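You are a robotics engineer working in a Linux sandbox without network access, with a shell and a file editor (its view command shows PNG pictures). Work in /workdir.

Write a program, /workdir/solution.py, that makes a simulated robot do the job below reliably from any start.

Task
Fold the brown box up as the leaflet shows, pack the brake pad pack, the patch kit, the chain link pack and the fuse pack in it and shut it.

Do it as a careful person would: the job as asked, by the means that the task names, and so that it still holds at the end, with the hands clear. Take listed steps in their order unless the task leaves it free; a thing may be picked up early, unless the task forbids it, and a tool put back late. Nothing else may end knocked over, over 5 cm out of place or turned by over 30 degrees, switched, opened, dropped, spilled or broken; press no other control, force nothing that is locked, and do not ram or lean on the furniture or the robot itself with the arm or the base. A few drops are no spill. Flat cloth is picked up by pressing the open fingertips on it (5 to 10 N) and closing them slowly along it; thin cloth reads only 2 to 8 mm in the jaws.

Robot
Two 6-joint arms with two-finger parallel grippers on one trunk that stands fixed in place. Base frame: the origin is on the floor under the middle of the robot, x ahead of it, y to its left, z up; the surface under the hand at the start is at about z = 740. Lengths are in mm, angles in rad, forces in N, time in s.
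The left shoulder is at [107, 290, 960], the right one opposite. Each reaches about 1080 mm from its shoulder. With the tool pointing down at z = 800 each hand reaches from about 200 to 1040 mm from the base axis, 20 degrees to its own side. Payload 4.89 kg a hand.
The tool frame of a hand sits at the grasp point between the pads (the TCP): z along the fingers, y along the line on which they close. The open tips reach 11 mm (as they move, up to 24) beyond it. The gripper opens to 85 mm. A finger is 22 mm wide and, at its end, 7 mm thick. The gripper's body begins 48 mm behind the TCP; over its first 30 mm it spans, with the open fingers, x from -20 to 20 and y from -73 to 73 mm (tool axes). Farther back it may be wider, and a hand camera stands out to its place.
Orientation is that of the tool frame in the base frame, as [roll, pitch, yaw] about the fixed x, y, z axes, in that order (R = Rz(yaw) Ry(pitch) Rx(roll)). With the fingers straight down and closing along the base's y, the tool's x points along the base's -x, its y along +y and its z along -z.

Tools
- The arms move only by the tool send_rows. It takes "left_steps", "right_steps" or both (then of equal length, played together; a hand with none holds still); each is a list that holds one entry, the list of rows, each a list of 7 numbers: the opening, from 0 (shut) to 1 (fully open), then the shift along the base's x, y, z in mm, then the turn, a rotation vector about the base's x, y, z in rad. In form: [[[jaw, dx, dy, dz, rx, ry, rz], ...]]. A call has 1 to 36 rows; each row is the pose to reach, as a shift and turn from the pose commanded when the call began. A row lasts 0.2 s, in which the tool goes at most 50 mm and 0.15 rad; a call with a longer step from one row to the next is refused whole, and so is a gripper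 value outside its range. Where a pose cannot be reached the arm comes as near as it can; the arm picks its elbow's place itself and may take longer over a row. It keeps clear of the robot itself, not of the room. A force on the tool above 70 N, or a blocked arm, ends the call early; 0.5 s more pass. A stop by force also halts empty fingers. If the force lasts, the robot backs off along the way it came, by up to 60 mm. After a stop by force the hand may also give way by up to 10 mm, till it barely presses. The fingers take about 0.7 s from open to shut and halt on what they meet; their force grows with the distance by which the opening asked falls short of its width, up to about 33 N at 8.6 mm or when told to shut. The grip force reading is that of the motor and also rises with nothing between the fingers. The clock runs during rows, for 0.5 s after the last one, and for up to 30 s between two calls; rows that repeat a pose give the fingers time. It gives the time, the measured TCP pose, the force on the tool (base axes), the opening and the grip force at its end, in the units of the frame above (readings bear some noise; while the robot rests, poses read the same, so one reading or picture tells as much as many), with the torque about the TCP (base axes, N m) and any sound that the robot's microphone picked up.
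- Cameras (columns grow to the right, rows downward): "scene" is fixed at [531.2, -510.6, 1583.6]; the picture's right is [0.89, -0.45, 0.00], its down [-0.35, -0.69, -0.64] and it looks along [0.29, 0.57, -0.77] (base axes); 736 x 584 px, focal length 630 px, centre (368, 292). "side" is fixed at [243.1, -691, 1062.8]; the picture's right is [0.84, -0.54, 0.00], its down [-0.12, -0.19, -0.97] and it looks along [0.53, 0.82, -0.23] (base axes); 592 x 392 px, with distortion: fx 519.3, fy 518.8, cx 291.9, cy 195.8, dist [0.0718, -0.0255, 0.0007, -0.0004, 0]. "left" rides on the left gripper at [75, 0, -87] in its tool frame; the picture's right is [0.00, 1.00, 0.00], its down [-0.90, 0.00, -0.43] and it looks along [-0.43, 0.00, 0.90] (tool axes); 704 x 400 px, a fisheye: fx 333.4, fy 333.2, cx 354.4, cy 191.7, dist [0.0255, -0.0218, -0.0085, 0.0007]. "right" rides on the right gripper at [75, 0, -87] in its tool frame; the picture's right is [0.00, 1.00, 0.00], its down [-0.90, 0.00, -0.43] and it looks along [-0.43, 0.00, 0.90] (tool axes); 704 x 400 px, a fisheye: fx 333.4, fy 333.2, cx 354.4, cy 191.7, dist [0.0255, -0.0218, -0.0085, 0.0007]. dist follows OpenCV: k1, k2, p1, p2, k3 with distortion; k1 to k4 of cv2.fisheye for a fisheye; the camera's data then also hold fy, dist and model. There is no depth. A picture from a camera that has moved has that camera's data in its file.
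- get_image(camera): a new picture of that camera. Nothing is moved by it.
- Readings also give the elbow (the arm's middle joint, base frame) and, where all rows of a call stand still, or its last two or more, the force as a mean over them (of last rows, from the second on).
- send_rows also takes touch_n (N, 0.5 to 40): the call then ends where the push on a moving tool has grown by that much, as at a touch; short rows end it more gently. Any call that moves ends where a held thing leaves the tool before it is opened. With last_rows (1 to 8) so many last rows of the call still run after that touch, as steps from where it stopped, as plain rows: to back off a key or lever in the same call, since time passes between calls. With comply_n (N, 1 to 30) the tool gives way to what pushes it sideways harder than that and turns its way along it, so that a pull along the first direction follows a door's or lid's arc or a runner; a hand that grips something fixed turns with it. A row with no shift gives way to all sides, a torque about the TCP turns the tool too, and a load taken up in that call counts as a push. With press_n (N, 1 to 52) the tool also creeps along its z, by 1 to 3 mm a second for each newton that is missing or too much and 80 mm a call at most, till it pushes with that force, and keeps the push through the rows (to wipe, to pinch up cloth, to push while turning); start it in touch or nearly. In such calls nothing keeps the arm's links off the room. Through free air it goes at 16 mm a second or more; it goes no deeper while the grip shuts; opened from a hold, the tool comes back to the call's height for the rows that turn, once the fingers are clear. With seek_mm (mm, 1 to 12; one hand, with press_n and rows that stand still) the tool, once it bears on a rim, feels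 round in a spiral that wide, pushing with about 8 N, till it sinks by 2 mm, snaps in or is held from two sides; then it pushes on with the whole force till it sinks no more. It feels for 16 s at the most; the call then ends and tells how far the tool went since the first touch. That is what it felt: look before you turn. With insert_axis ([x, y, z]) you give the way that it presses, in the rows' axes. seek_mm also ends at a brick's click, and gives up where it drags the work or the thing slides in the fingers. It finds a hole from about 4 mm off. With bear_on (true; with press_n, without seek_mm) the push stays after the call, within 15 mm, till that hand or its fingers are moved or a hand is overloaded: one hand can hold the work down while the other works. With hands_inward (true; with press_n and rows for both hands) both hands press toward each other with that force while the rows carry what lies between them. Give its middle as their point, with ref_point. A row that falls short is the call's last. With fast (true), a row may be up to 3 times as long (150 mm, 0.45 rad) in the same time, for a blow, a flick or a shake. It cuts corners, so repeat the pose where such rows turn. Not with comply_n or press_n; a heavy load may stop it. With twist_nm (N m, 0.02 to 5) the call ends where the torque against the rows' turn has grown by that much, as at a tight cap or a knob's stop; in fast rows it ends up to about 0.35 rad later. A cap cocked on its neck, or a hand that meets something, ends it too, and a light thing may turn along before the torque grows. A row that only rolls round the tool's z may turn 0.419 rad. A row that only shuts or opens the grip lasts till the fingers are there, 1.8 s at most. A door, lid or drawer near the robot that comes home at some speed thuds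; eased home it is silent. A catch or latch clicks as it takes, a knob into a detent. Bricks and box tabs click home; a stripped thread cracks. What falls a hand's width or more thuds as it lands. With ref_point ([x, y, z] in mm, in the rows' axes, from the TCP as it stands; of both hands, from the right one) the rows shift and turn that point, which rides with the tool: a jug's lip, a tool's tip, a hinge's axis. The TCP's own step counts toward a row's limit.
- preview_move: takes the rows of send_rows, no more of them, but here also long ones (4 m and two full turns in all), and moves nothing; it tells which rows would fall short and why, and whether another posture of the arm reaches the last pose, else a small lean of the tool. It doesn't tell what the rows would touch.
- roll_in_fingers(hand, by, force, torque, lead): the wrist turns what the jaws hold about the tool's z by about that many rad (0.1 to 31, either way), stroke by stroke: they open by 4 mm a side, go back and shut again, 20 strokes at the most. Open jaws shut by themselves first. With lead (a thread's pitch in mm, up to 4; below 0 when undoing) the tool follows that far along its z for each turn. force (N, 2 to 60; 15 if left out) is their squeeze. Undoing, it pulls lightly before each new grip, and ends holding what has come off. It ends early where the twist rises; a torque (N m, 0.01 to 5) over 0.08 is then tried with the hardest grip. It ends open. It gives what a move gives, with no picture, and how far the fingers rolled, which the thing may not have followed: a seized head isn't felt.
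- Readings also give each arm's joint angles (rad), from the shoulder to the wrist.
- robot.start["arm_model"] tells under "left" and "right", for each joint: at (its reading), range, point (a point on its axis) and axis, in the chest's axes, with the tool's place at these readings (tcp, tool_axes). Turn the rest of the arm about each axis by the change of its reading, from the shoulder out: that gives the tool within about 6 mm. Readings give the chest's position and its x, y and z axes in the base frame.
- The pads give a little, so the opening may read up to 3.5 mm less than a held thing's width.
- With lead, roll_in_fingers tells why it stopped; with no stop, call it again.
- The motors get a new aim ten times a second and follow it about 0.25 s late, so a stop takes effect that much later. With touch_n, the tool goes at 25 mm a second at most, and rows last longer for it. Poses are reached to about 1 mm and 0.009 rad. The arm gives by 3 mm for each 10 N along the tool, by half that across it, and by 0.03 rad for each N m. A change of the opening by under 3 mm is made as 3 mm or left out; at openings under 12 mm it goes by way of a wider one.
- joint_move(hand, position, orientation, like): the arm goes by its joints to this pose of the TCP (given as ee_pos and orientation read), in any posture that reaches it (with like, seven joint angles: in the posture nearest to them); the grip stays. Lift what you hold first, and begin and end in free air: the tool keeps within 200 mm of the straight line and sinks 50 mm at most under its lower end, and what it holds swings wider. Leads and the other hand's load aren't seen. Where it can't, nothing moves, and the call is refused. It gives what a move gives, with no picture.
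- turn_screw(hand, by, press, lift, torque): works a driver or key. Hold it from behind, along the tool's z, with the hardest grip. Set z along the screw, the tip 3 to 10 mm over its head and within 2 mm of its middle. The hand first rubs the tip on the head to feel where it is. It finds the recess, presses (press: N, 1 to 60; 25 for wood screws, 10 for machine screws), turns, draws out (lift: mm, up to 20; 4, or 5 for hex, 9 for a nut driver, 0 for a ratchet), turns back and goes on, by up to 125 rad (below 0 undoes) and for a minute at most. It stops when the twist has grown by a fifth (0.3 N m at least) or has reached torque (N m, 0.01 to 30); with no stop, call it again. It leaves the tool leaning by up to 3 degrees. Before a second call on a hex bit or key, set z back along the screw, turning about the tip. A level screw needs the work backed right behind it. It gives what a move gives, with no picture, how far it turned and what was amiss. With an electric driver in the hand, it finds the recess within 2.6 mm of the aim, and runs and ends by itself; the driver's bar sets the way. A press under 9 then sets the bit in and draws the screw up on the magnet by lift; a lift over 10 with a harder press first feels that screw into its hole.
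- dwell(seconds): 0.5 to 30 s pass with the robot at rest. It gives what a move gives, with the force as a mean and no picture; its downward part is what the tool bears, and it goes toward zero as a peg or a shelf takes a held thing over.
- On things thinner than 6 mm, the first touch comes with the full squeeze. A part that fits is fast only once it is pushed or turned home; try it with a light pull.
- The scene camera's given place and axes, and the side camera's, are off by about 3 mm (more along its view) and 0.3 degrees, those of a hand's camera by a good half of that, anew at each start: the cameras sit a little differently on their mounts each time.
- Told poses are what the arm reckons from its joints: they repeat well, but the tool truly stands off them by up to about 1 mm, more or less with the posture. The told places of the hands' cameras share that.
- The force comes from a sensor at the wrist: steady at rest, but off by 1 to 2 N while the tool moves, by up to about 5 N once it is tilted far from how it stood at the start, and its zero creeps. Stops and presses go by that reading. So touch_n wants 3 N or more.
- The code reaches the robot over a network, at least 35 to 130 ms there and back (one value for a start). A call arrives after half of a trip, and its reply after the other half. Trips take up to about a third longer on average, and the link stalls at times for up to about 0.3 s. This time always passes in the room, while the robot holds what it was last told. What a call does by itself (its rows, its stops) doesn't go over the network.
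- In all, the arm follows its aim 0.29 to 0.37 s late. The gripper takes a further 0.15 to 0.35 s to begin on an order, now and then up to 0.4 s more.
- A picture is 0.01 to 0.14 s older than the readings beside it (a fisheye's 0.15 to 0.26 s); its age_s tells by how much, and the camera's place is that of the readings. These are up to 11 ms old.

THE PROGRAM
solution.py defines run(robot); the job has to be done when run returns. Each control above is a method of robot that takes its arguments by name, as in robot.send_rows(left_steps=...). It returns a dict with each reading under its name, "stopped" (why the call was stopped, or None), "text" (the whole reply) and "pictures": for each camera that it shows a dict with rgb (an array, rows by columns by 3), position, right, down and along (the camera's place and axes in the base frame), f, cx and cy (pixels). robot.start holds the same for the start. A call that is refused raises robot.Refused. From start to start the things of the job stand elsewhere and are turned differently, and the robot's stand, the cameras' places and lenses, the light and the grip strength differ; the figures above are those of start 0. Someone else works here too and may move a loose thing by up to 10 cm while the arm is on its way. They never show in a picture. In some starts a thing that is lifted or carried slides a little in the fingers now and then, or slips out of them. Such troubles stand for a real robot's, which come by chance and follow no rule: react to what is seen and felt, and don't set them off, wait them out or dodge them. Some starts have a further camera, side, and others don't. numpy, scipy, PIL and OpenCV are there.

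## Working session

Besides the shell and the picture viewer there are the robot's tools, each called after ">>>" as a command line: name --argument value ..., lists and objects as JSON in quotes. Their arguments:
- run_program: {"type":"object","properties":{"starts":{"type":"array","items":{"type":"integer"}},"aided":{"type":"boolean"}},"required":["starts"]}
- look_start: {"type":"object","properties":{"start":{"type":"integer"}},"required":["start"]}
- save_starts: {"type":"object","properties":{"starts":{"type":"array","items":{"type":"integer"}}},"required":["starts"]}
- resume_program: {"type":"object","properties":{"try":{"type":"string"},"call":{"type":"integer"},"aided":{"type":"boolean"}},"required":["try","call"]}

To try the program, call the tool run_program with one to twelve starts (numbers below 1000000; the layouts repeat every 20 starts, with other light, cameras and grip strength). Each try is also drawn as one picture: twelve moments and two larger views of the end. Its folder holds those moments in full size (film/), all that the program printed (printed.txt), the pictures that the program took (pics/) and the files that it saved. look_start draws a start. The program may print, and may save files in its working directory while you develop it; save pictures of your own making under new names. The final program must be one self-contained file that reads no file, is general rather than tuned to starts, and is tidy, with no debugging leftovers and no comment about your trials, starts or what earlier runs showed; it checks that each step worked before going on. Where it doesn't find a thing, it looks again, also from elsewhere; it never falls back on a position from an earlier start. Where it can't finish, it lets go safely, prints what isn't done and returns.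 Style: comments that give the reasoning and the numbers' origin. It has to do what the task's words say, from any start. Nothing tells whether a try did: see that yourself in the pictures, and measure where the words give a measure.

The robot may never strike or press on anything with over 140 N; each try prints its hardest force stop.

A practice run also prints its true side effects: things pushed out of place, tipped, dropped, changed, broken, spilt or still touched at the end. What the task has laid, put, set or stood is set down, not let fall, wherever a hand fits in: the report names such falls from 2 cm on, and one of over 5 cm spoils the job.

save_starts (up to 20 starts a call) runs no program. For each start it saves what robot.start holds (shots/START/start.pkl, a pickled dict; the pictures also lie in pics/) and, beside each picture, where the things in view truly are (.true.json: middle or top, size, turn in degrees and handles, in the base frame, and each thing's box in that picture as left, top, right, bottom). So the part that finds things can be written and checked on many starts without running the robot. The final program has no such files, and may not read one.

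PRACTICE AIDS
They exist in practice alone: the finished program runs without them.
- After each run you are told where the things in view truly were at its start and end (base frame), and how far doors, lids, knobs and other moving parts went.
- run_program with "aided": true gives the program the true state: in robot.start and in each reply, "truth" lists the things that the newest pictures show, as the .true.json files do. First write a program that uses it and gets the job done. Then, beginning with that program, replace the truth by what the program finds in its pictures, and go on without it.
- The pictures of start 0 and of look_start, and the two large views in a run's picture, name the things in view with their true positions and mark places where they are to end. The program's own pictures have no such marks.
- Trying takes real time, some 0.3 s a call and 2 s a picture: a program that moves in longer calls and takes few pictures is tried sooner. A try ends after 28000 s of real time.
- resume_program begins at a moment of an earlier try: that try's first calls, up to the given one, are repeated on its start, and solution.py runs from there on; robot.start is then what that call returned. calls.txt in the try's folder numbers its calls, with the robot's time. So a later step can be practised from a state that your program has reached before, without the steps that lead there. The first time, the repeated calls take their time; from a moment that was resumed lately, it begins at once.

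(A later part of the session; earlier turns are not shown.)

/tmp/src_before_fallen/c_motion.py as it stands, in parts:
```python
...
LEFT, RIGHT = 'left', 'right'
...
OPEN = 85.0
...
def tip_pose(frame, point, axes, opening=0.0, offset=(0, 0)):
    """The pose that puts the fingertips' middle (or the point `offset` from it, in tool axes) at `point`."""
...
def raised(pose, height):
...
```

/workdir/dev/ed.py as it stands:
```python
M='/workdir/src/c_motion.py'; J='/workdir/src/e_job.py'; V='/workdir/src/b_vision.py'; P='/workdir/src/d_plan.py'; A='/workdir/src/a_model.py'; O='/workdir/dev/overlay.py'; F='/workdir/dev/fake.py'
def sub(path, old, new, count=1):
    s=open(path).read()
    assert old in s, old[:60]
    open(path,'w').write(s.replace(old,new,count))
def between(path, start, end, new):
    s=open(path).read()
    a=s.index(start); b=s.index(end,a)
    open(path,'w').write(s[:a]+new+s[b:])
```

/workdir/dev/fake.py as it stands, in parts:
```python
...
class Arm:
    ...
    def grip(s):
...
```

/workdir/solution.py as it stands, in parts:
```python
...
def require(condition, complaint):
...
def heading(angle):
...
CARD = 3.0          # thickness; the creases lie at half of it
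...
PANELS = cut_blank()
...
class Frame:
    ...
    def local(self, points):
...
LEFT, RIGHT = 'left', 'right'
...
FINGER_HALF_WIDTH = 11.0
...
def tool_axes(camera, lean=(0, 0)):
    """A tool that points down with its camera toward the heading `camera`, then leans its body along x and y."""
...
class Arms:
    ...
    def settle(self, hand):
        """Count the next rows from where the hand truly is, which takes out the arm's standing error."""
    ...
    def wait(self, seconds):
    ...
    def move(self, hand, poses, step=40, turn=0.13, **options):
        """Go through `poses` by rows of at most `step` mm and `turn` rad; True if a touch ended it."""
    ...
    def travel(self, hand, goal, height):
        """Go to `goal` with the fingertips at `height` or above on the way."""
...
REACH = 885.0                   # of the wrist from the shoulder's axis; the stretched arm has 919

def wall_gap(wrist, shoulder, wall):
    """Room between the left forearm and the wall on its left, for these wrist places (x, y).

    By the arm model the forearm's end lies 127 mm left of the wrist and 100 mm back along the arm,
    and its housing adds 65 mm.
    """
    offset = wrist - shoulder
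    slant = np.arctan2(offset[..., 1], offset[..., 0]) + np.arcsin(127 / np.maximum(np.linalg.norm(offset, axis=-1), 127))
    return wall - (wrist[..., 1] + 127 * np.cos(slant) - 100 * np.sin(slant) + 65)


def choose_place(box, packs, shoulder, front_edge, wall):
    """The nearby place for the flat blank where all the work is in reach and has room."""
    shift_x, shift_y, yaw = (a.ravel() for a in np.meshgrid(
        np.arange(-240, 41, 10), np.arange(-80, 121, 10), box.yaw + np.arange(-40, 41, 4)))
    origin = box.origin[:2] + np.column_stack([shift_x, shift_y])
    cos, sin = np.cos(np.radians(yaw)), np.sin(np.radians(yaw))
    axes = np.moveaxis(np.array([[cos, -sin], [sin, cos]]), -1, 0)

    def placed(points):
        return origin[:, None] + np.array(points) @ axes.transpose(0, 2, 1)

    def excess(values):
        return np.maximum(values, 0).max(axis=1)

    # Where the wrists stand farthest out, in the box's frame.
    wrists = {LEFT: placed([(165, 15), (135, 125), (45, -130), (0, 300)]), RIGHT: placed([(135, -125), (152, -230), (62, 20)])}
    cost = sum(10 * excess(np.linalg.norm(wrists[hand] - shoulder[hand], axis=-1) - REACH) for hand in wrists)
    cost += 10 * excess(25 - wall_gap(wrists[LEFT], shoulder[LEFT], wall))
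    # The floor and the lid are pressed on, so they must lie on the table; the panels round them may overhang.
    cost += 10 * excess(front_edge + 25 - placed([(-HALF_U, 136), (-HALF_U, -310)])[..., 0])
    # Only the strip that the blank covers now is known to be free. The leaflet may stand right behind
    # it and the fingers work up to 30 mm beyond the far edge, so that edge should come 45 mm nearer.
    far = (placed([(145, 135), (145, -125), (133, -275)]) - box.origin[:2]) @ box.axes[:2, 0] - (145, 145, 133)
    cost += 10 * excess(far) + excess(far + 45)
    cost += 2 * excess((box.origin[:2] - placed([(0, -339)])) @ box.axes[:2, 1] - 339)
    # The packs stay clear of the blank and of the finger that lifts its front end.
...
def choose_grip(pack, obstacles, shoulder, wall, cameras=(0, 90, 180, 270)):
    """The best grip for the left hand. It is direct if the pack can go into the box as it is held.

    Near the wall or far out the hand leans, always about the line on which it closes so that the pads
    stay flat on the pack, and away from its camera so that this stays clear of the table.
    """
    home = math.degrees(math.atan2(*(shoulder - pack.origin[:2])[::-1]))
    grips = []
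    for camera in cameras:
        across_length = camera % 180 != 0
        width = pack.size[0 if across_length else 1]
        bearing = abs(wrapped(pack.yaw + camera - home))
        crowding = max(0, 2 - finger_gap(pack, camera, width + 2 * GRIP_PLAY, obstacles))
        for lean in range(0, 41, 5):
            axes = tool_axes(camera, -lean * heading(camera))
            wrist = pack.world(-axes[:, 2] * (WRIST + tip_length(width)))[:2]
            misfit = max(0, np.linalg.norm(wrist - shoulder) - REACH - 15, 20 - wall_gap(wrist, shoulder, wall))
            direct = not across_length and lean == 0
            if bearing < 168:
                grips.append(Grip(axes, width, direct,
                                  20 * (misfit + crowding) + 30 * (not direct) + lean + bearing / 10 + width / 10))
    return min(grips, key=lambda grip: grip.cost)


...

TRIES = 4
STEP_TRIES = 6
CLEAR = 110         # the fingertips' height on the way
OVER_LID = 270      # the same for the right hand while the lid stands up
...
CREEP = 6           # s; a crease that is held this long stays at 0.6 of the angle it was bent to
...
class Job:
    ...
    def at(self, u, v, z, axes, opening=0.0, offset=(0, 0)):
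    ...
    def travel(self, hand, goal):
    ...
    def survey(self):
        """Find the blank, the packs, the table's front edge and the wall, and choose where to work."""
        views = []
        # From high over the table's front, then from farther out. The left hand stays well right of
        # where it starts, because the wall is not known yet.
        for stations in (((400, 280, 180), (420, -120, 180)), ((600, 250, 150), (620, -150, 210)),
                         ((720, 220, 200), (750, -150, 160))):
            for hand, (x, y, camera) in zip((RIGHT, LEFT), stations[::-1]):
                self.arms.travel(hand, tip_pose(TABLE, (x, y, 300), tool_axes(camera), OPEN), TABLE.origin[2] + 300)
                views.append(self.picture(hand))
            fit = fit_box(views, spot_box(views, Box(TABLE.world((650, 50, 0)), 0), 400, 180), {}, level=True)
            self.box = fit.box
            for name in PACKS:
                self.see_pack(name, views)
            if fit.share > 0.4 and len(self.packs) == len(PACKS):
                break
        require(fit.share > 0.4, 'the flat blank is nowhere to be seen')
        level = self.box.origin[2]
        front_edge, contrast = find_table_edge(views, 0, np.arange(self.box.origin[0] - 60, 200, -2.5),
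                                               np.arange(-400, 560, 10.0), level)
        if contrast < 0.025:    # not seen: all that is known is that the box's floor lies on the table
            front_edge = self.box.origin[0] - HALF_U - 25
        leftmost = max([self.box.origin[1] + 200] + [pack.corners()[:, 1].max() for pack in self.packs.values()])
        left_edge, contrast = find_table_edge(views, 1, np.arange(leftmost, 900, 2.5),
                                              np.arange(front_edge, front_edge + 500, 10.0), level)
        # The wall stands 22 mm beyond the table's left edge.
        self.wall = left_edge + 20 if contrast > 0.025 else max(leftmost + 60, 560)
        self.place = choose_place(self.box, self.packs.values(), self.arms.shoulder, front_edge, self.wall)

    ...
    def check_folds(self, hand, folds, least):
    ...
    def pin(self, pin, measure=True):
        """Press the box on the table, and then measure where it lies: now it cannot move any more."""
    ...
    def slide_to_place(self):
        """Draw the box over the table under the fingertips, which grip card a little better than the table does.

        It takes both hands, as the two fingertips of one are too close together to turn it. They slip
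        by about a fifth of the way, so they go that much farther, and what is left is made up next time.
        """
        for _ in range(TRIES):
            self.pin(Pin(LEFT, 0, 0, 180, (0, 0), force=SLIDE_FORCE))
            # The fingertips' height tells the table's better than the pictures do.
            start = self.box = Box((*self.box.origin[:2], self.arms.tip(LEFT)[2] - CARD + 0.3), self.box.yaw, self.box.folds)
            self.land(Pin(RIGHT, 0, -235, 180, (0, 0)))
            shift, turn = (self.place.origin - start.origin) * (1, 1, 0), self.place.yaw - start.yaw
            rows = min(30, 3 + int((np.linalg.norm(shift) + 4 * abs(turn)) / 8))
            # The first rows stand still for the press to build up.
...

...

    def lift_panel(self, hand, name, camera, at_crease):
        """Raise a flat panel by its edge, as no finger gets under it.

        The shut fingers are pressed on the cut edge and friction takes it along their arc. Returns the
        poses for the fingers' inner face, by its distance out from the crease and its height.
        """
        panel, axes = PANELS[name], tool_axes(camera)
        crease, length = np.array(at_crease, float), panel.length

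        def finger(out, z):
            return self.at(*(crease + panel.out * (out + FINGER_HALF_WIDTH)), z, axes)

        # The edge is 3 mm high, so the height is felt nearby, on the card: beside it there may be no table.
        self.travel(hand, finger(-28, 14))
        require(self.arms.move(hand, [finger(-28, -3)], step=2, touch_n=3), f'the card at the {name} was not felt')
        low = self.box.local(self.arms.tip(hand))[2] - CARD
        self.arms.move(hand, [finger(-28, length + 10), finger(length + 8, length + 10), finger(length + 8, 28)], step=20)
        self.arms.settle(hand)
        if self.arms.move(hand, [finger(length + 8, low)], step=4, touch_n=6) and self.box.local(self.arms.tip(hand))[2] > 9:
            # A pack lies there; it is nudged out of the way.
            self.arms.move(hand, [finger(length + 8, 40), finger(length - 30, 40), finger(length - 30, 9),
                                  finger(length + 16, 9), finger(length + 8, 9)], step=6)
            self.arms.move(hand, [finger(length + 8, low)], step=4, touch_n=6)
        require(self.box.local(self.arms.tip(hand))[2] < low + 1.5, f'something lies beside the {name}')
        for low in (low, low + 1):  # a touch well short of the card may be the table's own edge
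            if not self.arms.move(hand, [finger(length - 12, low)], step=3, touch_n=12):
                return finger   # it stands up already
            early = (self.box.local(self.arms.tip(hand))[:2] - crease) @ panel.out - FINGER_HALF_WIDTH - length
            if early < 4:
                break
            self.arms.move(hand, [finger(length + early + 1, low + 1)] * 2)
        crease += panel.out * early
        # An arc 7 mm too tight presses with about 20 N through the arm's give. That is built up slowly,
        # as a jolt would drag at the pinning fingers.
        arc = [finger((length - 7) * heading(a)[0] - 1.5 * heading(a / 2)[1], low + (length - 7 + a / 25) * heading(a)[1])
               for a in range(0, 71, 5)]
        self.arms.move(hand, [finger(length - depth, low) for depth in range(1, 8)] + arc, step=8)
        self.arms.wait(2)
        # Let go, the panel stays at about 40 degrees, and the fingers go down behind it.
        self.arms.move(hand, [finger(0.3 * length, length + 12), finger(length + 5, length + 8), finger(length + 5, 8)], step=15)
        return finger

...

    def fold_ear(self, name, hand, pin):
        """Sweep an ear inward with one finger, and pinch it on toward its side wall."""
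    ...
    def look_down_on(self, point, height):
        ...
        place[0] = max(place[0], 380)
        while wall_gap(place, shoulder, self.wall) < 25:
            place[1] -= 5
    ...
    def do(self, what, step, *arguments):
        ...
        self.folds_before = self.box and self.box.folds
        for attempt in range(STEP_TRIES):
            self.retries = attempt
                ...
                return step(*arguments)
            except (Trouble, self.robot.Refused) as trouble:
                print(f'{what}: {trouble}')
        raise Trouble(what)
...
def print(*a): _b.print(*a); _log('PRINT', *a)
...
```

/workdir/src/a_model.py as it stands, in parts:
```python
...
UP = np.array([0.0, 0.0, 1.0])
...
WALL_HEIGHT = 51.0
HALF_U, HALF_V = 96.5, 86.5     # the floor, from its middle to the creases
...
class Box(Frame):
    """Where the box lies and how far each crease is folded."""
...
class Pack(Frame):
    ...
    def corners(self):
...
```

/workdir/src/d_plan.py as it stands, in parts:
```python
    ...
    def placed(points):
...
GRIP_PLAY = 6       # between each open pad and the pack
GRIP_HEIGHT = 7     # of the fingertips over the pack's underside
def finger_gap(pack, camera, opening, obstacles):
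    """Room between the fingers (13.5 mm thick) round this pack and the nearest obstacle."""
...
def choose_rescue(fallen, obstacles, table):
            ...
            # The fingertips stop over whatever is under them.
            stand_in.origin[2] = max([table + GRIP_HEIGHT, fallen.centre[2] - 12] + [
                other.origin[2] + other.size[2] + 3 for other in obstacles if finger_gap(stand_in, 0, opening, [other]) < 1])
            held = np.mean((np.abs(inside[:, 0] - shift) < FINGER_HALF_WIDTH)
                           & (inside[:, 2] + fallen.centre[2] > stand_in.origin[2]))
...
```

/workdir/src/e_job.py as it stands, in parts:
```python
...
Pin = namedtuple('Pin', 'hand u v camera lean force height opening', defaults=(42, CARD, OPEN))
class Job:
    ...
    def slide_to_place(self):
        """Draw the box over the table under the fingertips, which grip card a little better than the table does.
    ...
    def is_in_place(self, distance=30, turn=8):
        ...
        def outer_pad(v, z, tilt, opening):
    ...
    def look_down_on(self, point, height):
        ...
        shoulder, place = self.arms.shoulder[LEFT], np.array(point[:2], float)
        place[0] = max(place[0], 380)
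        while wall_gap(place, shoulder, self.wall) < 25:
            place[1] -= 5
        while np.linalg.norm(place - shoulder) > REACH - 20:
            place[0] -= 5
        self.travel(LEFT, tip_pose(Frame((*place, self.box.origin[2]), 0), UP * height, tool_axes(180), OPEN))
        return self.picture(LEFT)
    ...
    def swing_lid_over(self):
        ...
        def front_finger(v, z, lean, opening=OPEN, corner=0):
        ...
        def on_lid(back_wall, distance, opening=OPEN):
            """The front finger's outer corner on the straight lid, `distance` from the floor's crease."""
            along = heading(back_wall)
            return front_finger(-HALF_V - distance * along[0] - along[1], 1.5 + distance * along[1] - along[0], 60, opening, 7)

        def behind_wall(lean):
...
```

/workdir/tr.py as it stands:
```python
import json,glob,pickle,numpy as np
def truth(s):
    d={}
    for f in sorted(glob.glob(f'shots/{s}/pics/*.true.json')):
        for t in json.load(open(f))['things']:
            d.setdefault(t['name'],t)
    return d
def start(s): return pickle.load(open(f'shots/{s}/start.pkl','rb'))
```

```bash
cd /workdir && cp -r src /tmp/src_before_tidy && PYTHONPATH=dev python3 - <<'E'
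from ed import *
between(J,"    def lift_panel(self","    def fold_ear(",'''    def lift_panel(self, hand, name, camera, at_crease):
        """Raise a flat panel by its edge, as no finger gets under it.

        The shut fingers are pressed on the cut edge and friction takes it along their arc. Returns the
        poses for the fingers' inner face, by its distance out from the crease and its height.
        """
        panel, axes = PANELS[name], tool_axes(camera)
        crease, length = np.array(at_crease, float), panel.length

        def finger(out, z):
            return self.at(*(crease + panel.out * (out + FINGER_HALF_WIDTH)), z, axes)

        def tip():
            return self.box.local(self.arms.tip(hand))

        # The edge is 3 mm high, so the height is felt nearby, on the card: beside it there may be no table.
        self.travel(hand, finger(-28, 14))
        require(self.arms.move(hand, [finger(-28, -3)], step=2, touch_n=3), f'the card at the {name} was not felt')
        low, beside = tip()[2] - CARD, length + 8
        self.arms.move(hand, [finger(-28, length + 10), finger(beside, length + 10), finger(beside, 28)], step=20)
        self.arms.settle(hand)
        if self.arms.move(hand, [finger(beside, low)], step=4, touch_n=6) and tip()[2] > 9:
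            # A pack lies there; it is nudged out of the way.
            self.arms.move(hand, [finger(beside, 40), finger(length - 30, 40), finger(length - 30, 9),
                                  finger(beside + 8, 9), finger(beside, 9)], step=6)
            self.arms.move(hand, [finger(beside, low)], step=4, touch_n=6)
        require(tip()[2] < low + 2.5, f'something lies beside the {name}')
        for _ in range(2):
            if not self.arms.move(hand, [finger(length - 12, low)], step=3, touch_n=12):
                return finger   # it stands up already
            early = (tip()[:2] - crease) @ panel.out - FINGER_HALF_WIDTH - length
            if early < 4:
                break
            low += 1    # a touch well short of the card may be the table's own edge
            self.arms.move(hand, [finger(length + early + 1, low)] * 2)
        # Drag on the table can feign a touch, and the pictures give the edge to 1 mm.
        crease += panel.out * min(early, 1)
        # An arc 7 mm too tight presses with about 20 N through the arm's give. That is built up slowly,
        # as a jolt would drag at the pinning fingers.
        arc = [finger((length - 7) * heading(angle)[0] - 1.5 * heading(angle / 2)[1],
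                      low + (length - 7 + angle / 25) * heading(angle)[1]) for angle in range(0, 71, 5)]
        self.arms.move(hand, [finger(length - depth, low) for depth in range(1, 8)] + arc, step=8)
        self.arms.wait(2)
        # Let go, the panel stays at about 40 degrees, and the fingers go down behind it.
        self.arms.move(hand, [finger(0.3 * length, length + 12), finger(length + 5, length + 8),
                              finger(length + 5, 8)], step=15)
        return finger

    def fold_panel(self, name, hand, camera, at_crease, pin, deepest, rest):
        """Bend a panel to `deepest` so that it springs back to about `rest`."""
        self.pin(pin)
        finger, length = self.lift_panel(hand, name, camera, at_crease), PANELS[name].length

        def on_panel(angle):
            """The fingers' lower corner on the panel's outer face, near its edge."""
            along = heading(angle)
            return finger(0.82 * length * along[0] + 1.5 * along[1], 1.5 + 0.82 * length * along[1] - 1.5 * along[0])

        self.arms.move(hand, [finger(0.83 * length, 8), finger(0.66 * length, 0.3 * length),
                              finger(0.42 * length, 0.55 * length),
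                              *map(on_panel, (*range(90, deepest, 10), deepest))], step=6)
        self.arms.wait(CREEP)
        self.arms.move(hand, [*map(on_panel, range(deepest - 20, rest - 25, -15)),
                              finger(0.75 * length, 0.8 * length)], step=12)
        # A side wall's ears come down on the neighbouring panels and are bent outward by that.
        ears = {ear: -22 for ear, panel in PANELS.items() if panel.parent == name}
        self.check_folds(hand, {name: rest, **ears}, rest - 14)

''')
sub(J,"TRIES = 4\nSTEP_TRIES = 6\n","TRIES = 6\n")
sub(J,"range(STEP_TRIES)","range(TRIES)")
sub(J,"""        # The wall stands 22 mm beyond the table's left edge.
        self.wall = left_edge + 20 if contrast > 0.025 else max(leftmost + 60, 560)
""","""        if contrast > 0.025:
            self.wall = left_edge + 20      # the width of the gap between them
        else:   # all that is known is that the things lie clear of it and that the arm started clear of it
            wrist = np.array(self.robot.start['left_ee_pos'][:2])
            self.wall = max(leftmost + 60, forearm_side(wrist, self.arms.shoulder[LEFT]))
""")
between(P,"def wall_gap(","def choose_place",'''def forearm_side(wrist, shoulder):
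    """How far left (y) the left forearm comes for these wrist places (x, y); a wall stands on that side.

    By the arm model the forearm's end lies 127 mm left of the wrist and 100 mm back along the arm,
    and its housing adds 65 mm.
    """
    offset = wrist - shoulder
    distance = np.maximum(np.linalg.norm(offset, axis=-1), 127)
    slant = np.arctan2(offset[..., 1], offset[..., 0]) + np.arcsin(127 / distance)
    return wrist[..., 1] + 127 * np.cos(slant) - 100 * np.sin(slant) + 65


''')
sub(P,"excess(25 - wall_gap(wrists[LEFT], shoulder[LEFT], wall))","excess(forearm_side(wrists[LEFT], shoulder[LEFT]) + 25 - wall)")
sub(P,"""            misfit = max(0, np.linalg.norm(wrist - shoulder) - REACH - 15, 20 - wall_gap(wrist, shoulder, wall))
""","""            misfit = max(0, np.linalg.norm(wrist - shoulder) - REACH - 15, forearm_side(wrist, shoulder) + 20 - wall)
""")
sub(J,"while wall_gap(place, shoulder, self.wall) < 25:","while forearm_side(place, shoulder) + 25 > self.wall:")
sub(J,"""            except (Trouble, self.robot.Refused) as trouble:
                print(f'{what}: {trouble}')""","""            except (Trouble, self.robot.Refused, ValueError) as trouble:    # the last from a fit that breaks down
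                print(f'{what}: {trouble}')""")
E
sed -i 's/STEP_TRIES/TRIES/' mk; ./mk final; awk 'length>120{print FILENAME":"FNR": "$0}' src/*.py; python3 -m pyflakes solution.py 2>&1 | head
```

```text
src/d_plan.py:39:     wrists = {LEFT: placed([(165, 15), (135, 125), (45, -130), (0, 300)]), RIGHT: placed([(135, -125), (152, -230), (62, 20)])}
src/d_plan.py:116:                 other.origin[2] + other.size[2] + 3 for other in obstacles if finger_gap(stand_in, 0, opening, [other]) < 1])
src/e_job.py:219:             start = self.box = Box((*self.box.origin[:2], self.arms.tip(LEFT)[2] - CARD + 0.3), self.box.yaw, self.box.folds)
src/e_job.py:325:         self.arms.move(hand, [finger(-14, 42, 0), finger(10, 42, 50), finger(25, 32, 50), finger(34, 12, 50), finger(34, -15, 50),
src/e_job.py:328:         self.arms.move(hand, [finger(gap, -33, gap + 1.5) for gap in (*range(25, 66, 5), 65, 65)] + [finger(66, -33, 72)], step=20)
src/e_job.py:366:             return self.at(0, HALF_V + 55.6 * heading(angle)[0] - 23.5 * heading(lean)[1], 25 + 55.6 * heading(angle)[1],
src/e_job.py:383:         self.arms.move(LEFT, [outer_pad(v, z, 35, 39) for v, z in ((150, 42), (130, 41), (115, 40), (100, 39), (88.5, 38))], step=6)
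src/e_job.py:483:         down = tip_pose(pack, UP * height, grip.axes, grip.width)._replace(opening=min(OPEN, grip.width + 2 * GRIP_PLAY))
src/e_job.py:494:         self.travel(LEFT, raised(down, max(corners[:, 2].max(), self.box.origin[2] + WALL_HEIGHT) + 10 - stand_in.origin[2]))
src/e_job.py:585:             return front_finger(-HALF_V - distance * along[0] - along[1], 1.5 + distance * along[1] - along[0], 60, opening, 7)
src/e_job.py:594:         require(not self.arms.move(RIGHT, [on_lid(25, 184, 30), on_lid(35, 184, 30), on_lid(45, 179, 55), on_lid(52, 164)],
src/e_job.py:598:         self.arms.move(RIGHT, [on_lid(65, 149), on_lid(78, 137), on_lid(90, 129), *map(behind_wall, (64, 55, 46, 37, 28))],
src/e_job.py:646:                 if self.place and step != self.slide_to_place and not (self.is_in_place() or self.box.folds['back wall']):
src/e_job.py:660:             ('fold the near side', self.fold_panel, 'near side', RIGHT, 180, (-HALF_U, -10), Pin(LEFT, 45, 0, 90, (0, 31)), 158, 88),
src/e_job.py:661:             ('fold the far side', self.fold_panel, 'far side', LEFT, 180, (HALF_U, 10), Pin(RIGHT, -55, -30, 180, (-23, 0)), 158, 88),
src/e_job.py:669:             ('fold the near wing', self.fold_panel, 'near wing', RIGHT, 180, (-92, -230), Pin(LEFT, 40, -220, 270, (0, 25)), 160, 90),
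src/e_job.py:670:             ('fold the far wing', self.fold_panel, 'far wing', RIGHT, 180, (92, -228), Pin(LEFT, -22, -175, 90, (0, 27)), 160, 90),
src/e_job.py:672:             ('fold the flap', self.fold_panel, 'flap', RIGHT, 270, (0, -298.7), Pin(LEFT, 0, -162, 270, (0, 28)), 110, 60),
python3.13: No module named pyflakes
```

```bash
cd /workdir && PYTHONPATH=dev python3 - <<'E'
from ed import *
sub(P,"(0, 300)]), RIGHT: placed(","(0, 300)]),\n              RIGHT: placed(")
sub(P,"""            stand_in.origin[2] = max([table + GRIP_HEIGHT, fallen.centre[2] - 12] + [
                other.origin[2] + other.size[2] + 3 for other in obstacles if finger_gap(stand_in, 0, opening, [other]) < 1])
""","""            tops = [other.origin[2] + other.size[2] + 3 for other in obstacles
                    if finger_gap(stand_in, 0, opening, [other]) < 1]
            stand_in.origin[2] = max(table + GRIP_HEIGHT, fallen.centre[2] - 12, *tops)
""")
sub(J,"""            start = self.box = Box((*self.box.origin[:2], self.arms.tip(LEFT)[2] - CARD + 0.3), self.box.yaw, self.box.folds)
""","""            level = self.arms.tip(LEFT)[2] - CARD + 0.3
            start = self.box = Box((*self.box.origin[:2], level), self.box.yaw, self.box.folds)
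""")
sub(J,"""        self.arms.move(hand, [finger(-14, 42, 0), finger(10, 42, 50), finger(25, 32, 50), finger(34, 12, 50), finger(34, -15, 50),
                              finger(32, -33, 44), *[finger(25, -33, 26.5)] * 3], step=6)
""","""        self.arms.move(hand, [finger(-14, 42, 0), finger(10, 42, 50), finger(25, 32, 50), finger(34, 12, 50),
                              finger(34, -15, 50), finger(32, -33, 44), *[finger(25, -33, 26.5)] * 3], step=6)
""")
sub(J,"""        self.arms.move(hand, [finger(gap, -33, gap + 1.5) for gap in (*range(25, 66, 5), 65, 65)] + [finger(66, -33, 72)], step=20)
""","""        easing = [finger(gap, -33, gap + 1.5) for gap in (*range(25, 66, 5), 65, 65)]
        self.arms.move(hand, [*easing, finger(66, -33, 72)], step=20)
""")
sub(J,"""            return self.at(0, HALF_V + 55.6 * heading(angle)[0] - 23.5 * heading(lean)[1], 25 + 55.6 * heading(angle)[1],
                           tool_axes(180, (0, -lean)))
""","""            return self.at(0, HALF_V + 55.6 * heading(angle)[0] - 23.5 * heading(lean)[1],
                           25 + 55.6 * heading(angle)[1], tool_axes(180, (0, -lean)))
""")
sub(J,"""        self.arms.move(LEFT, [outer_pad(v, z, 35, 39) for v, z in ((150, 42), (130, 41), (115, 40), (100, 39), (88.5, 38))], step=6)
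""","""        self.arms.move(LEFT, [outer_pad(v, z, 35, 39)
                              for v, z in ((150, 42), (130, 41), (115, 40), (100, 39), (88.5, 38))], step=6)
""")
sub(J,"""        down = tip_pose(pack, UP * height, grip.axes, grip.width)._replace(opening=min(OPEN, grip.width + 2 * GRIP_PLAY))
""","""        down = tip_pose(pack, UP * height, grip.axes, grip.width)
        down = down._replace(opening=min(OPEN, grip.width + 2 * GRIP_PLAY))
""")
sub(J,"""        self.travel(LEFT, raised(down, max(corners[:, 2].max(), self.box.origin[2] + WALL_HEIGHT) + 10 - stand_in.origin[2]))
""","""        top = max(corners[:, 2].max(), self.box.origin[2] + WALL_HEIGHT)
        self.travel(LEFT, raised(down, top + 10 - stand_in.origin[2]))
""")
sub(J,"""            along = heading(back_wall)
            return front_finger(-HALF_V - distance * along[0] - along[1], 1.5 + distance * along[1] - along[0], 60, opening, 7)
""","""            cos, sin = heading(back_wall)
            return front_finger(-HALF_V - distance * cos - sin, 1.5 + distance * sin - cos, 60, opening, 7)
""")
sub(J,"""        require(not self.arms.move(RIGHT, [on_lid(25, 184, 30), on_lid(35, 184, 30), on_lid(45, 179, 55), on_lid(52, 164)],
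                                   step=5, touch_n=6), 'the lid does not rise')
""","""        under = [on_lid(25, 184, 30), on_lid(35, 184, 30), on_lid(45, 179, 55), on_lid(52, 164)]
        require(not self.arms.move(RIGHT, under, step=5, touch_n=6), 'the lid does not rise')
""")
sub(J,"""        self.arms.move(RIGHT, [on_lid(65, 149), on_lid(78, 137), on_lid(90, 129), *map(behind_wall, (64, 55, 46, 37, 28))],
                       step=9, turn=0.08)
""","""        self.arms.move(RIGHT, [on_lid(65, 149), on_lid(78, 137), on_lid(90, 129),
                               *map(behind_wall, (64, 55, 46, 37, 28))], step=9, turn=0.08)
""")
sub(J,"""                if self.place and step != self.slide_to_place and not (self.is_in_place() or self.box.folds['back wall']):
                    self.slide_to_place()
""","""                if (self.place and step != self.slide_to_place
                        and not (self.is_in_place() or self.box.folds['back wall'])):
                    self.slide_to_place()
""")
for a in ("(-HALF_U, -10), Pin(","(HALF_U, 10), Pin(","(-92, -230), Pin(","(92, -228), Pin(","(0, -298.7), Pin("):
    sub(J,a,a.replace(", Pin(",",\n             Pin("))
sub(J,"""        place[0] = max(place[0], 380)
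        while forearm_side(place, shoulder) + 25 > self.wall:
            place[1] -= 5
        while np.linalg.norm(place - shoulder) > REACH - 20:
            place[0] -= 5
""","""        place[0] = max(place[0], 380)
        place = shoulder + (place - shoulder) * min(1, (REACH - 20) / np.linalg.norm(place - shoulder))
        while forearm_side(place, shoulder) + 25 > self.wall:
            place[1] -= 5
""")
E
./mk final; awk 'length>120{print FILENAME":"FNR": "$0}' src/*.py; cat dev/fake.py | head -80
```

```text
"""kinematic dry run: python3 dev/fake.py [layouts]"""
import sys,glob; sys.path[:0]=['.','dev']
from tr import truth,start
exec(''.join(open(f).read() for f in sorted(glob.glob('src/*.py'))))
EDGE=[525,375,425,525,375,325,430,330,525,375,325,525,425,525,430,480,375,480,425,325]
WALL=[600,600,650,600,700,650,700,650,650,600,700,650,650,600,600,600,700,600,600,600]
def rod(v): return cv2.Rodrigues(np.asarray(v,float))[0]
class Arm:
    def __init__(s,m):
        i=[0,1,3,4,5,6]; s.q0=np.array(m['at'])[i]; s.q=s.q0.copy(); s.P=np.array(m['point'])[i]+[0,0,960]; s.A=np.array(m['axis'])[i]
        s.A/=np.linalg.norm(s.A,axis=1,keepdims=True); s.rng=np.array(m['range'])[i]; s.t=np.array(m['tcp'])+[0,0,960]; s.R=np.array(m['tool_axes']).T
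        u,_,vt=np.linalg.svd(s.R); s.R=u@vt; s.w=85.; s.fk()
    def fk(s):
        R=np.eye(3); t=np.zeros(3); s.p=[]; s.a=[]
        for k in range(6):
            s.p.append(R@s.P[k]+t); s.a.append(R@s.A[k]); Q=rod(s.A[k]*(s.q[k]-s.q0[k])); t=t+R@(s.P[k]-Q@s.P[k]); R=R@Q
        s.p=np.array(s.p); s.a=np.array(s.a); s.tcp=R@s.t+t; s.ax=R@s.R
    def ik(s,p,R):
        for _ in range(25):
            e=np.r_[p-s.tcp,200*cv2.Rodrigues(R@s.ax.T)[0][:,0]]
            if np.abs(e).max()<.3: break
            J=np.vstack([np.cross(s.a,s.tcp-s.p).T,200*s.a.T])
            s.q=np.clip(s.q+np.clip(np.linalg.solve(J.T@J+25*np.eye(6),J.T@e),-.3,.3),*s.rng.T); s.fk()
        return np.abs(e).max()
    def links(s):
        p,a=s.p,s.a; n=p[3]-p[4]; n/=np.linalg.norm(n); w3=s.tcp-242*s.ax[:,2]
        C=[(p[1],p[2]-131*n,58),(p[2],p[3],44),(p[3]+20*n,p[4],44),(p[4],w3,42),(w3,p[5],42)]
        return np.vstack([np.c_[np.linspace(u,v,2+int(np.linalg.norm(v-u)/20)),np.full(2+int(np.linalg.norm(v-u)/20),r)] for u,v,r in C])
    def grip(s):
        w=s.w/2; e=tip_length(s.w); S=[(0,0,-62,20),(0,0,-85,36),(0,0,-110,39),(0,0,-135,40)]
        S+=[(x,y,z,14) for x,z in((84,-94),(86,-106),(60,-110)) for y in(-9,9)]+[(-41,0,-92,17),(-41,0,-115,17)]
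        for k in(-1,1):
            S+=[(x,k*(w+6.5),e-z,7) for x in(-5,5) for z in(7,18,30)]+[(x,k*y,z,11) for x in(-6,6) for y,z in((w+8,e-48),(w+22,e-54),((w+22+54+w*.2)/2,(e-54-66-w*.4)/2),(54+w*.2,-66-w*.4))]
        S=np.array(S,float); return np.c_[S[:,:3]@s.ax.T+s.tcp,S[:,3]]
def gap(A,B): return (np.linalg.norm(A[:,None,:3]-B[None,:,:3],axis=-1)-A[:,None,3]-B[None,:,3]).min()
class Fake:
    class Refused(Exception): pass
    def __init__(s,n):
        s.n=n; s.start=start(n); s.arm={h:Arm(s.start['arm_model'][h]) for h in OTHER}; s.tag=''; s.log={}; s.t=0; s.calls=0
    def reply(s,stop=None):
        r={'stopped':stop,'text':'click'}
        for h,a in s.arm.items(): r.update({h+'_ee_pos':a.tcp,h+'_orientation':Rotation.from_matrix(a.ax).as_euler('xyz'),h+'_opening':a.w,h+'_force':[0,0,0]})
        return r
    def dwell(s,seconds): s.t+=seconds; return s.reply()
    def note(s,k,v):
        d=s.log.setdefault(s.tag,{}); 
        if v<d.get(k,(1e9,))[0]: d[k]=(v,[s.job.box.local(a.tcp).round().astype(int).tolist() for a in s.arm.values()] if s.job.box else '')
    def send_rows(s,touch_n=None,**kw):
        H={h:(s.arm[h].tcp,s.arm[h].ax,kw[h+'_steps'][0]) for h in OTHER if h+'_steps' in kw}; s.t+=.5; s.calls+=1; stop=None
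        if touch_n and s.touch is not None:
            (h,(p0,R0,rows)),=H.items()
            k=np.linalg.norm(rows[-1][1:4]); rows=[[rows[-1][0]]+list(np.array(rows[-1][1:])*max(0,k-s.touch)/k*f) for f in(.33,.66,1)]; stop='as was asked'; H={h:(p0,R0,rows)}
        for i in range(len(next(iter(H.values()))[2])):
            s.t+=.2
            for h,(p0,R0,rows) in H.items():
                a=s.arm[h]; r=rows[i]; a.w=r[0]*85; s.note('ik',-a.ik(p0+r[1:4],rod(r[4:])@R0))
            L,Rr=s.arm['left'],s.arm['right']; l,rl,g,rg=L.links(),Rr.links(),L.grip(),Rr.grip()
            s.note('links',gap(l,rl)); s.note('grip',min(gap(g,rg),gap(g,rl),gap(l,rg)))
            s.note('wall',WALL[s.n]-max((l[:,1]+l[:,3]).max(),(g[:,1]+g[:,3]).max()))
            s.note('low',min((x[:,2]-x[:,3]).min() for x in(l,rl))-740)
            s.note('elbow',np.degrees(a.q[2])); s.note('lim',np.degrees(min((a.q-a.rng[:,0])[[0,1,3,4,5]].min(),(a.rng[:,1]-a.q).min())))
        return s.reply(stop)
def require(c,m): pass
_move=Arms.move
def mv(self,hand,poses,step=40,turn=.13,**o):
    c=sys._getframe(1).f_code.co_name
    self.robot.touch={'land':9,'lift_panel':{2:6,4:None,3:12}.get(step),'put':4,'latch_front':12}.get(c)
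    return _move(self,hand,poses,step,turn,**o)
Arms.move=mv
class Dry(Job):
    def picture(s,hand): s.robot.pics+=1
    def see_box(s,views): return True
    def see_pack(s,*a): return True
score_folds=lambda *a:0
def dry(n):
    global spot_box,fit_box,find_table_edge
    F=Fake(n); F.pics=0; j=F.job=Dry(F); T=truth(n); b=T['brown box']; B0=Box((*b['centre'][:2],740),wrapped(b['yaw']+180))
    j.packs={k:Pack((*T[k]['centre'][:2],740),T[k]['yaw'],PACKS[k][0]) for k in PACKS}
    spot_box=lambda v,g,*a:g; fit_box=lambda v,g,*a,**k:Fit(j.box or B0,{},999,1,0)
    find_table_edge=lambda v,ax,*a:((EDGE[n]+4,WALL[n]-24)[ax],1)
```

```bash
cd /workdir && sed -i 's/def see_box(s,views): return True/def see_box(s,views,**k): return True/' dev/fake.py && sed -n 80,200p dev/fake.py; OMP_NUM_THREADS=1 timeout 550 python3 dev/fake.py 2>&1 | cut -c1-260 | tail -70
```

```text
    find_table_edge=lambda v,ax,*a:((EDGE[n]+4,WALL[n]-24)[ax],1)
    for st in j.steps():
        F.tag=st[0]; j.folds_before=j.box and j.box.folds; st[1](*st[2:])
    if len(sys.argv)>1: print('%2d from %s %.0f to %s %.0f edge %d  t=%.0f calls %d pics %d'%(n,B0.origin[:2],B0.yaw,j.place.origin[:2],j.place.yaw,EDGE[n],F.t,F.calls,F.pics),flush=True)
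    return F.log
if __name__=='__main__':
    from multiprocessing import Pool
    ns=[int(a) for a in sys.argv[1:]] or list(range(20))
    logs=dict(zip(ns,Pool(2).map(dry,ns)))
    LIM={'ik':-1,'links':50,'grip':20,'wall':15,'low':90,'elbow':20,'lim':6}
    for tag in logs[ns[0]]:
        for k,lim in LIM.items():
            vals=sorted((logs[n][tag][k][0],n) for n in ns if tag in logs[n])
            if vals[0][0]<lim: print('%-28s %-5s'%(tag,k),' '.join('%d:%.0f'%(n,v) for v,n in vals[:6] if v<lim),logs[vals[0][1]][tag][k][1])
find the blank               wall  16:11 15:14 
fold the near side           links 10:49 [[45, -4, 18], [-71, -10, 42]]
fold the far side            grip  10:18 7:18 0:18 16:18 5:18 6:18 [[71, 10, 42], [-49, -30, 18]]
latch the inner wall         links 17:33 13:33 18:40 8:41 15:44 14:46 [[-53, 82, 44], [66, 76, 69]]
latch the inner wall         grip  7:15 11:15 16:15 10:15 0:15 5:15 [[-53, 82, 45], [58, 52, 137]]
fold the near wing           links 14:50 1:50 8:50 11:50 4:50 17:50 [[40, -225, 18], [-72, -230, 39]]
fold the near wing           grip  12:15 6:15 2:15 16:15 1:15 9:15 [[40, -225, 18], [-75, -230, 27]]
fold the near wing           lim   19:5 [[40, -225, 18], [-152, -230, 24]]
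fold the far wing            grip  14:15 4:15 18:15 17:15 15:15 9:15 [[-22, -180, 18], [75, -228, 27]]
fold the flap                grip  19:14 17:14 18:14 14:14 15:14 8:14 [[0, -166, 18], [0, -282, 27]]
shut the lid                 wall  3:14 [[0, 141, 88], [0, -58, 73]]
```

```bash
cd /workdir && ./mk final && cp solution.py /tmp/final_v1.py && wc solution.py
```

```text
 1487  9860 80431 solution.py
```

>>> run_program --starts '[100,101,102,103,104,105,106,107,108,109]'

```text
start 100: the program ran to its end; ended at 1000 s after 404 calls; force stops 0; side effects: none; picture: runs/041_start100/film.png
truly, at the start (base frame, mm): brown box middle [745.0, 79.0, 741.0], turned -173.0 degrees; brake pad pack middle [613.0, 309.0, 750.0], turned 145.0 degrees; brown box inside top [746.0, 77.0, 743.0], turned -173.0 degrees; patch kit middle [689.0, 413.0, 750.0], turned -157.0 degrees; chain link pack middle [881.0, 408.0, 749.0], turned -44.0 degrees; fuse pack middle [710.0, 325.0, 749.0], turned 78.0 degrees; brown box right back ear middle [638.0, -45.0, 741.0], turned to 0.0 degrees (shut 90.0, open 0.0); brown box right lid wing middle [661.0, -153.0, 741.0], turned to 0.0 degrees (shut 90.0, open 0.0); brown box back wall middle [758.0, -31.0, 741.0], turned to -0.0 degrees (shut 90.0, open 0.0); brown box right side middle [625.0, 65.0, 741.0], turned to 0.0 degrees (shut 90.0, open 0.0); brown box lid middle [771.0, -137.0, 741.0], turned to 0.0 degrees (shut 90.0, open 0.0); brown box lid flap middle [783.0, -237.0, 741.0], turned to 0.0 degrees (shut 90.0, open 0.0); brown box left back ear middle [879.0, -17.0, 741.0], turned to 0.0 degrees (shut 90.0, open 0.0); brown box right front ear middle [612.0, 177.0, 741.0], turned to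 -0.0 degrees (shut 90.0, open 0.0); brown box left lid wing middle [881.0, -127.0, 741.0], turned to 0.0 degrees (shut 90.0, open 0.0); brown box front wall middle [732.0, 190.0, 741.0], turned to -0.0 degrees (shut 90.0, open 0.0)
truly, at the end (base frame, mm): brown box middle [694.0, 78.0, 741.0], turned -176.0 degrees; brake pad pack middle [659.0, 46.0, 753.0], turned -176.0 degrees; brown box inside top [695.0, 76.0, 743.0], turned -176.0 degrees; patch kit middle [728.0, 117.0, 753.0], turned -176.0 degrees; chain link pack middle [655.0, 113.0, 752.0], turned -176.0 degrees; fuse pack middle [735.0, 50.0, 752.0], turned 4.0 degrees; brown box wall top middle [689.0, 161.0, 790.0], turned to 91.5 degrees (shut 90.0, open 0.0); brown box right front ear middle [621.0, 157.0, 766.0], turned to 89.6 degrees (shut 90.0, open 0.0); brown box front wall middle [688.0, 165.0, 766.0], turned to 89.4 degrees (shut 90.0, open 0.0); brown box lid flap middle [689.0, 153.0, 769.0], turned to 86.6 degrees (shut 90.0, open 0.0); brown box inner wall middle [689.0, 158.0, 766.0], turned to 87.7 degrees (shut 90.0, open 0.0); brown box lid middle [695.0, 71.0, 790.0], turned to 93.0 degrees (shut 90.0, open 0.0); brown box left front ear middle [756.0, 166.0, 766.0], turned to 89.6 degrees (shut 90.0, open 0.0); brown box right lid wing middle [603.0, 68.0, 771.0], turned to 90.7 degrees (shut 90.0, open 0.0); brown box right side middle [598.0, 71.0, 766.0], turned to 89.4 degrees (shut 90.0, open 0.0); brown box back wall middle [701.0, -9.0, 766.0], turned to 87.4 degrees (shut 90.0, open 0.0)
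truly, parts that move: brown box right back ear turns from 90 (shut) to 0 (open) degrees: 0 at the start, -42.6 to 151.5 on the way, 89.4 at the end; brown box right lid wing turns from 90 (shut) to 0 (open) degrees: 0 at the start, 0 to 155.1 on the way, 90.7 at the end; brown box back wall turns from 90 (shut) to 0 (open) degrees: -0 at the start, -1.2 to 90.5 on the way, 87.4 at the end; brown box right side turns from 90 (shut) to 0 (open) degrees: 0 at the start, 0 to 150.3 on the way, 89.4 at the end; brown box lid turns from 90 (shut) to 0 (open) degrees: 0 at the start, -0.4 to 93 on the way, 93 at the end; brown box lid flap turns from 90 (shut) to 0 (open) degrees: 0 at the start, 0 to 107.2 on the way, 86.6 at the end; brown box left back ear turns from 90 (shut) to 0 (open) degrees: 0 at the start, -41.2 to 151.2 on the way, 89.4 at the end; brown box right front ear turns from 90 (shut) to 0 (open) degrees: -0 at the start, -42.6 to 151.8 on the way, 89.6 at the end
fold the near side: the near side stands at 4 degrees
pack the chain link pack: the chain link pack is not in the fingers
pack the fuse pack: the fuse pack is not in the fingers
The box is folded, packed and shut.

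start 101: the program ran to its end; ended at 924 s after 373 calls; force stops 0; side effects: none; picture: runs/041_start101/film.png
truly, at the start (base frame, mm): brown box middle [581.0, 67.0, 741.0], turned 165.0 degrees; brake pad pack middle [541.0, 448.0, 750.0], turned 165.0 degrees; brown box inside top [581.0, 65.0, 743.0], turned 165.0 degrees; patch kit middle [608.0, 334.0, 750.0], turned -129.0 degrees; chain link pack middle [499.0, 347.0, 749.0], turned 135.0 degrees; fuse pack middle [768.0, 355.0, 749.0], turned -25.0 degrees; brown box back wall middle [552.0, -41.0, 741.0], turned to -0.0 degrees (shut 90.0, open 0.0); brown box lid middle [524.0, -143.0, 741.0], turned to 0.0 degrees (shut 90.0, open 0.0); brown box left back ear middle [669.0, -72.0, 741.0], turned to 0.0 degrees (shut 90.0, open 0.0); brown box right back ear middle [435.0, -9.0, 741.0], turned to 0.0 degrees (shut 90.0, open 0.0); brown box left side middle [698.0, 35.0, 741.0], turned to 0.0 degrees (shut 90.0, open 0.0); brown box left lid wing middle [630.0, -175.0, 741.0], turned to 0.0 degrees (shut 90.0, open 0.0); brown box right side middle [464.0, 98.0, 741.0], turned to 0.0 degrees (shut 90.0, open 0.0); brown box right lid wing middle [416.0, -117.0, 741.0], turned to 0.0 degrees (shut 90.0, open 0.0); brown box front wall middle [610.0, 174.0, 741.0], turned to -0.0 degrees (shut 90.0, open 0.0); brown box lid flap middle [498.0, -241.0, 741.0], turned to 0.0 degrees (shut 90.0, open 0.0)
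truly, at the end (base frame, mm): brown box middle [528.0, 91.0, 741.0], turned 179.0 degrees; brake pad pack middle [492.0, 61.0, 753.0], turned -1.0 degrees; brown box inside top [528.0, 89.0, 743.0], turned 179.0 degrees; patch kit middle [566.0, 127.0, 753.0], turned 179.0 degrees; chain link pack middle [491.0, 128.0, 752.0], turned 179.0 degrees; fuse pack middle [566.0, 61.0, 752.0], turned -1.0 degrees; brown box wall top middle [529.0, 175.0, 790.0], turned to 92.4 degrees (shut 90.0, open 0.0); brown box right front ear middle [462.0, 175.0, 766.0], turned to 89.6 degrees (shut 90.0, open 0.0); brown box lid flap middle [529.0, 166.0, 770.0], turned to 86.9 degrees (shut 90.0, open 0.0); brown box front wall middle [529.0, 178.0, 766.0], turned to 89.4 degrees (shut 90.0, open 0.0); brown box inner wall middle [529.0, 171.0, 766.0], turned to 86.7 degrees (shut 90.0, open 0.0); brown box lid middle [528.0, 84.0, 790.0], turned to 92.7 degrees (shut 90.0, open 0.0); brown box left front ear middle [596.0, 174.0, 766.0], turned to 89.6 degrees (shut 90.0, open 0.0); brown box right lid wing middle [436.0, 88.0, 771.0], turned to 90.8 degrees (shut 90.0, open 0.0); brown box right side middle [432.0, 92.0, 766.0], turned to 89.6 degrees (shut 90.0, open 0.0); brown box back wall middle [527.0, 3.0, 766.0], turned to 87.4 degrees (shut 90.0, open 0.0)
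truly, parts that move: brown box back wall turns from 90 (shut) to 0 (open) degrees: -0 at the start, -1.9 to 90.5 on the way, 87.4 at the end; brown box lid turns from 90 (shut) to 0 (open) degrees: 0 at the start, -0.4 to 92.7 on the way, 92.7 at the end; brown box left back ear turns from 90 (shut) to 0 (open) degrees: 0 at the start, -48.3 to 152.9 on the way, 89.4 at the end; brown box right back ear turns from 90 (shut) to 0 (open) degrees: 0 at the start, -43.4 to 151.9 on the way, 89.4 at the end; brown box left side turns from 90 (shut) to 0 (open) degrees: 0 at the start, 0 to 151.8 on the way, 89.6 at the end; brown box left lid wing turns from 90 (shut) to 0 (open) degrees: 0 at the start, 0 to 159.1 on the way, 92.9 at the end; brown box right side turns from 90 (shut) to 0 (open) degrees: 0 at the start, 0 to 150.4 on the way, 89.6 at the end; brown box right lid wing turns from 90 (shut) to 0 (open) degrees: 0 at the start, 0 to 155.2 on the way, 90.8 at the end
The box is folded, packed and shut.

start 102: the program ran to its end; ended at 834 s after 326 calls; force stops 0; side effects: none; picture: runs/041_start102/film.png
truly, at the start (base frame, mm): brown box middle [582.0, 84.0, 741.0], turned 168.0 degrees; brake pad pack middle [767.0, 265.0, 750.0], turned 125.0 degrees; brown box inside top [581.0, 82.0, 743.0], turned 168.0 degrees; patch kit middle [575.0, 341.0, 750.0], turned -77.0 degrees; chain link pack middle [735.0, 397.0, 749.0], turned 168.0 degrees; fuse pack middle [831.0, 356.0, 749.0], turned -44.0 degrees; brown box back wall middle [558.0, -25.0, 741.0], turned to -0.0 degrees (shut 90.0, open 0.0); brown box right back ear middle [440.0, 1.0, 741.0], turned to 0.0 degrees (shut 90.0, open 0.0); brown box left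 back ear middle [677.0, -50.0, 741.0], turned to 0.0 degrees (shut 90.0, open 0.0); brown box right side middle [463.0, 109.0, 741.0], turned to 0.0 degrees (shut 90.0, open 0.0); brown box lid middle [536.0, -129.0, 741.0], turned to 0.0 degrees (shut 90.0, open 0.0); brown box left side middle [700.0, 58.0, 741.0], turned to 0.0 degrees (shut 90.0, open 0.0); brown box right lid wing middle [427.0, -108.0, 741.0], turned to 0.0 degrees (shut 90.0, open 0.0); brown box left lid wing middle [644.0, -155.0, 741.0], turned to 0.0 degrees (shut 90.0, open 0.0); brown box front wall middle [605.0, 192.0, 741.0], turned to -0.0 degrees (shut 90.0, open 0.0); brown box wall top middle [611.0, 220.0, 741.0], turned to -0.0 degrees (shut 90.0, open 0.0)
truly, at the end (base frame, mm): brown box middle [552.0, 107.0, 741.0], turned 178.0 degrees; brake pad pack middle [514.0, 78.0, 753.0], turned 178.0 degrees; brown box inside top [551.0, 105.0, 743.0], turned 178.0 degrees; patch kit middle [591.0, 144.0, 753.0], turned -1.0 degrees; chain link pack middle [514.0, 146.0, 752.0], turned 179.0 degrees; fuse pack middle [590.0, 77.0, 752.0], turned -2.0 degrees; brown box wall top middle [554.0, 190.0, 790.0], turned to 92.4 degrees (shut 90.0, open 0.0); brown box lid flap middle [554.0, 182.0, 771.0], turned to 87.3 degrees (shut 90.0, open 0.0); brown box right front ear middle [486.0, 192.0, 766.0], turned to 89.6 degrees (shut 90.0, open 0.0); brown box front wall middle [554.0, 194.0, 766.0], turned to 89.4 degrees (shut 90.0, open 0.0); brown box inner wall middle [554.0, 187.0, 766.0], turned to 86.7 degrees (shut 90.0, open 0.0); brown box lid middle [551.0, 100.0, 791.0], turned to 92.3 degrees (shut 90.0, open 0.0); brown box left front ear middle [621.0, 188.0, 766.0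], turned to 89.6 degrees (shut 90.0, open 0.0); brown box right lid wing middle [460.0, 106.0, 772.0], turned to 91.2 degrees (shut 90.0, open 0.0); brown box right side middle [455.0, 110.0, 766.0], turned to 89.6 degrees (shut 90.0, open 0.0); brown box back wall middle [549.0, 19.0, 766.0], turned to 87.4 degrees (shut 90.0, open 0.0)
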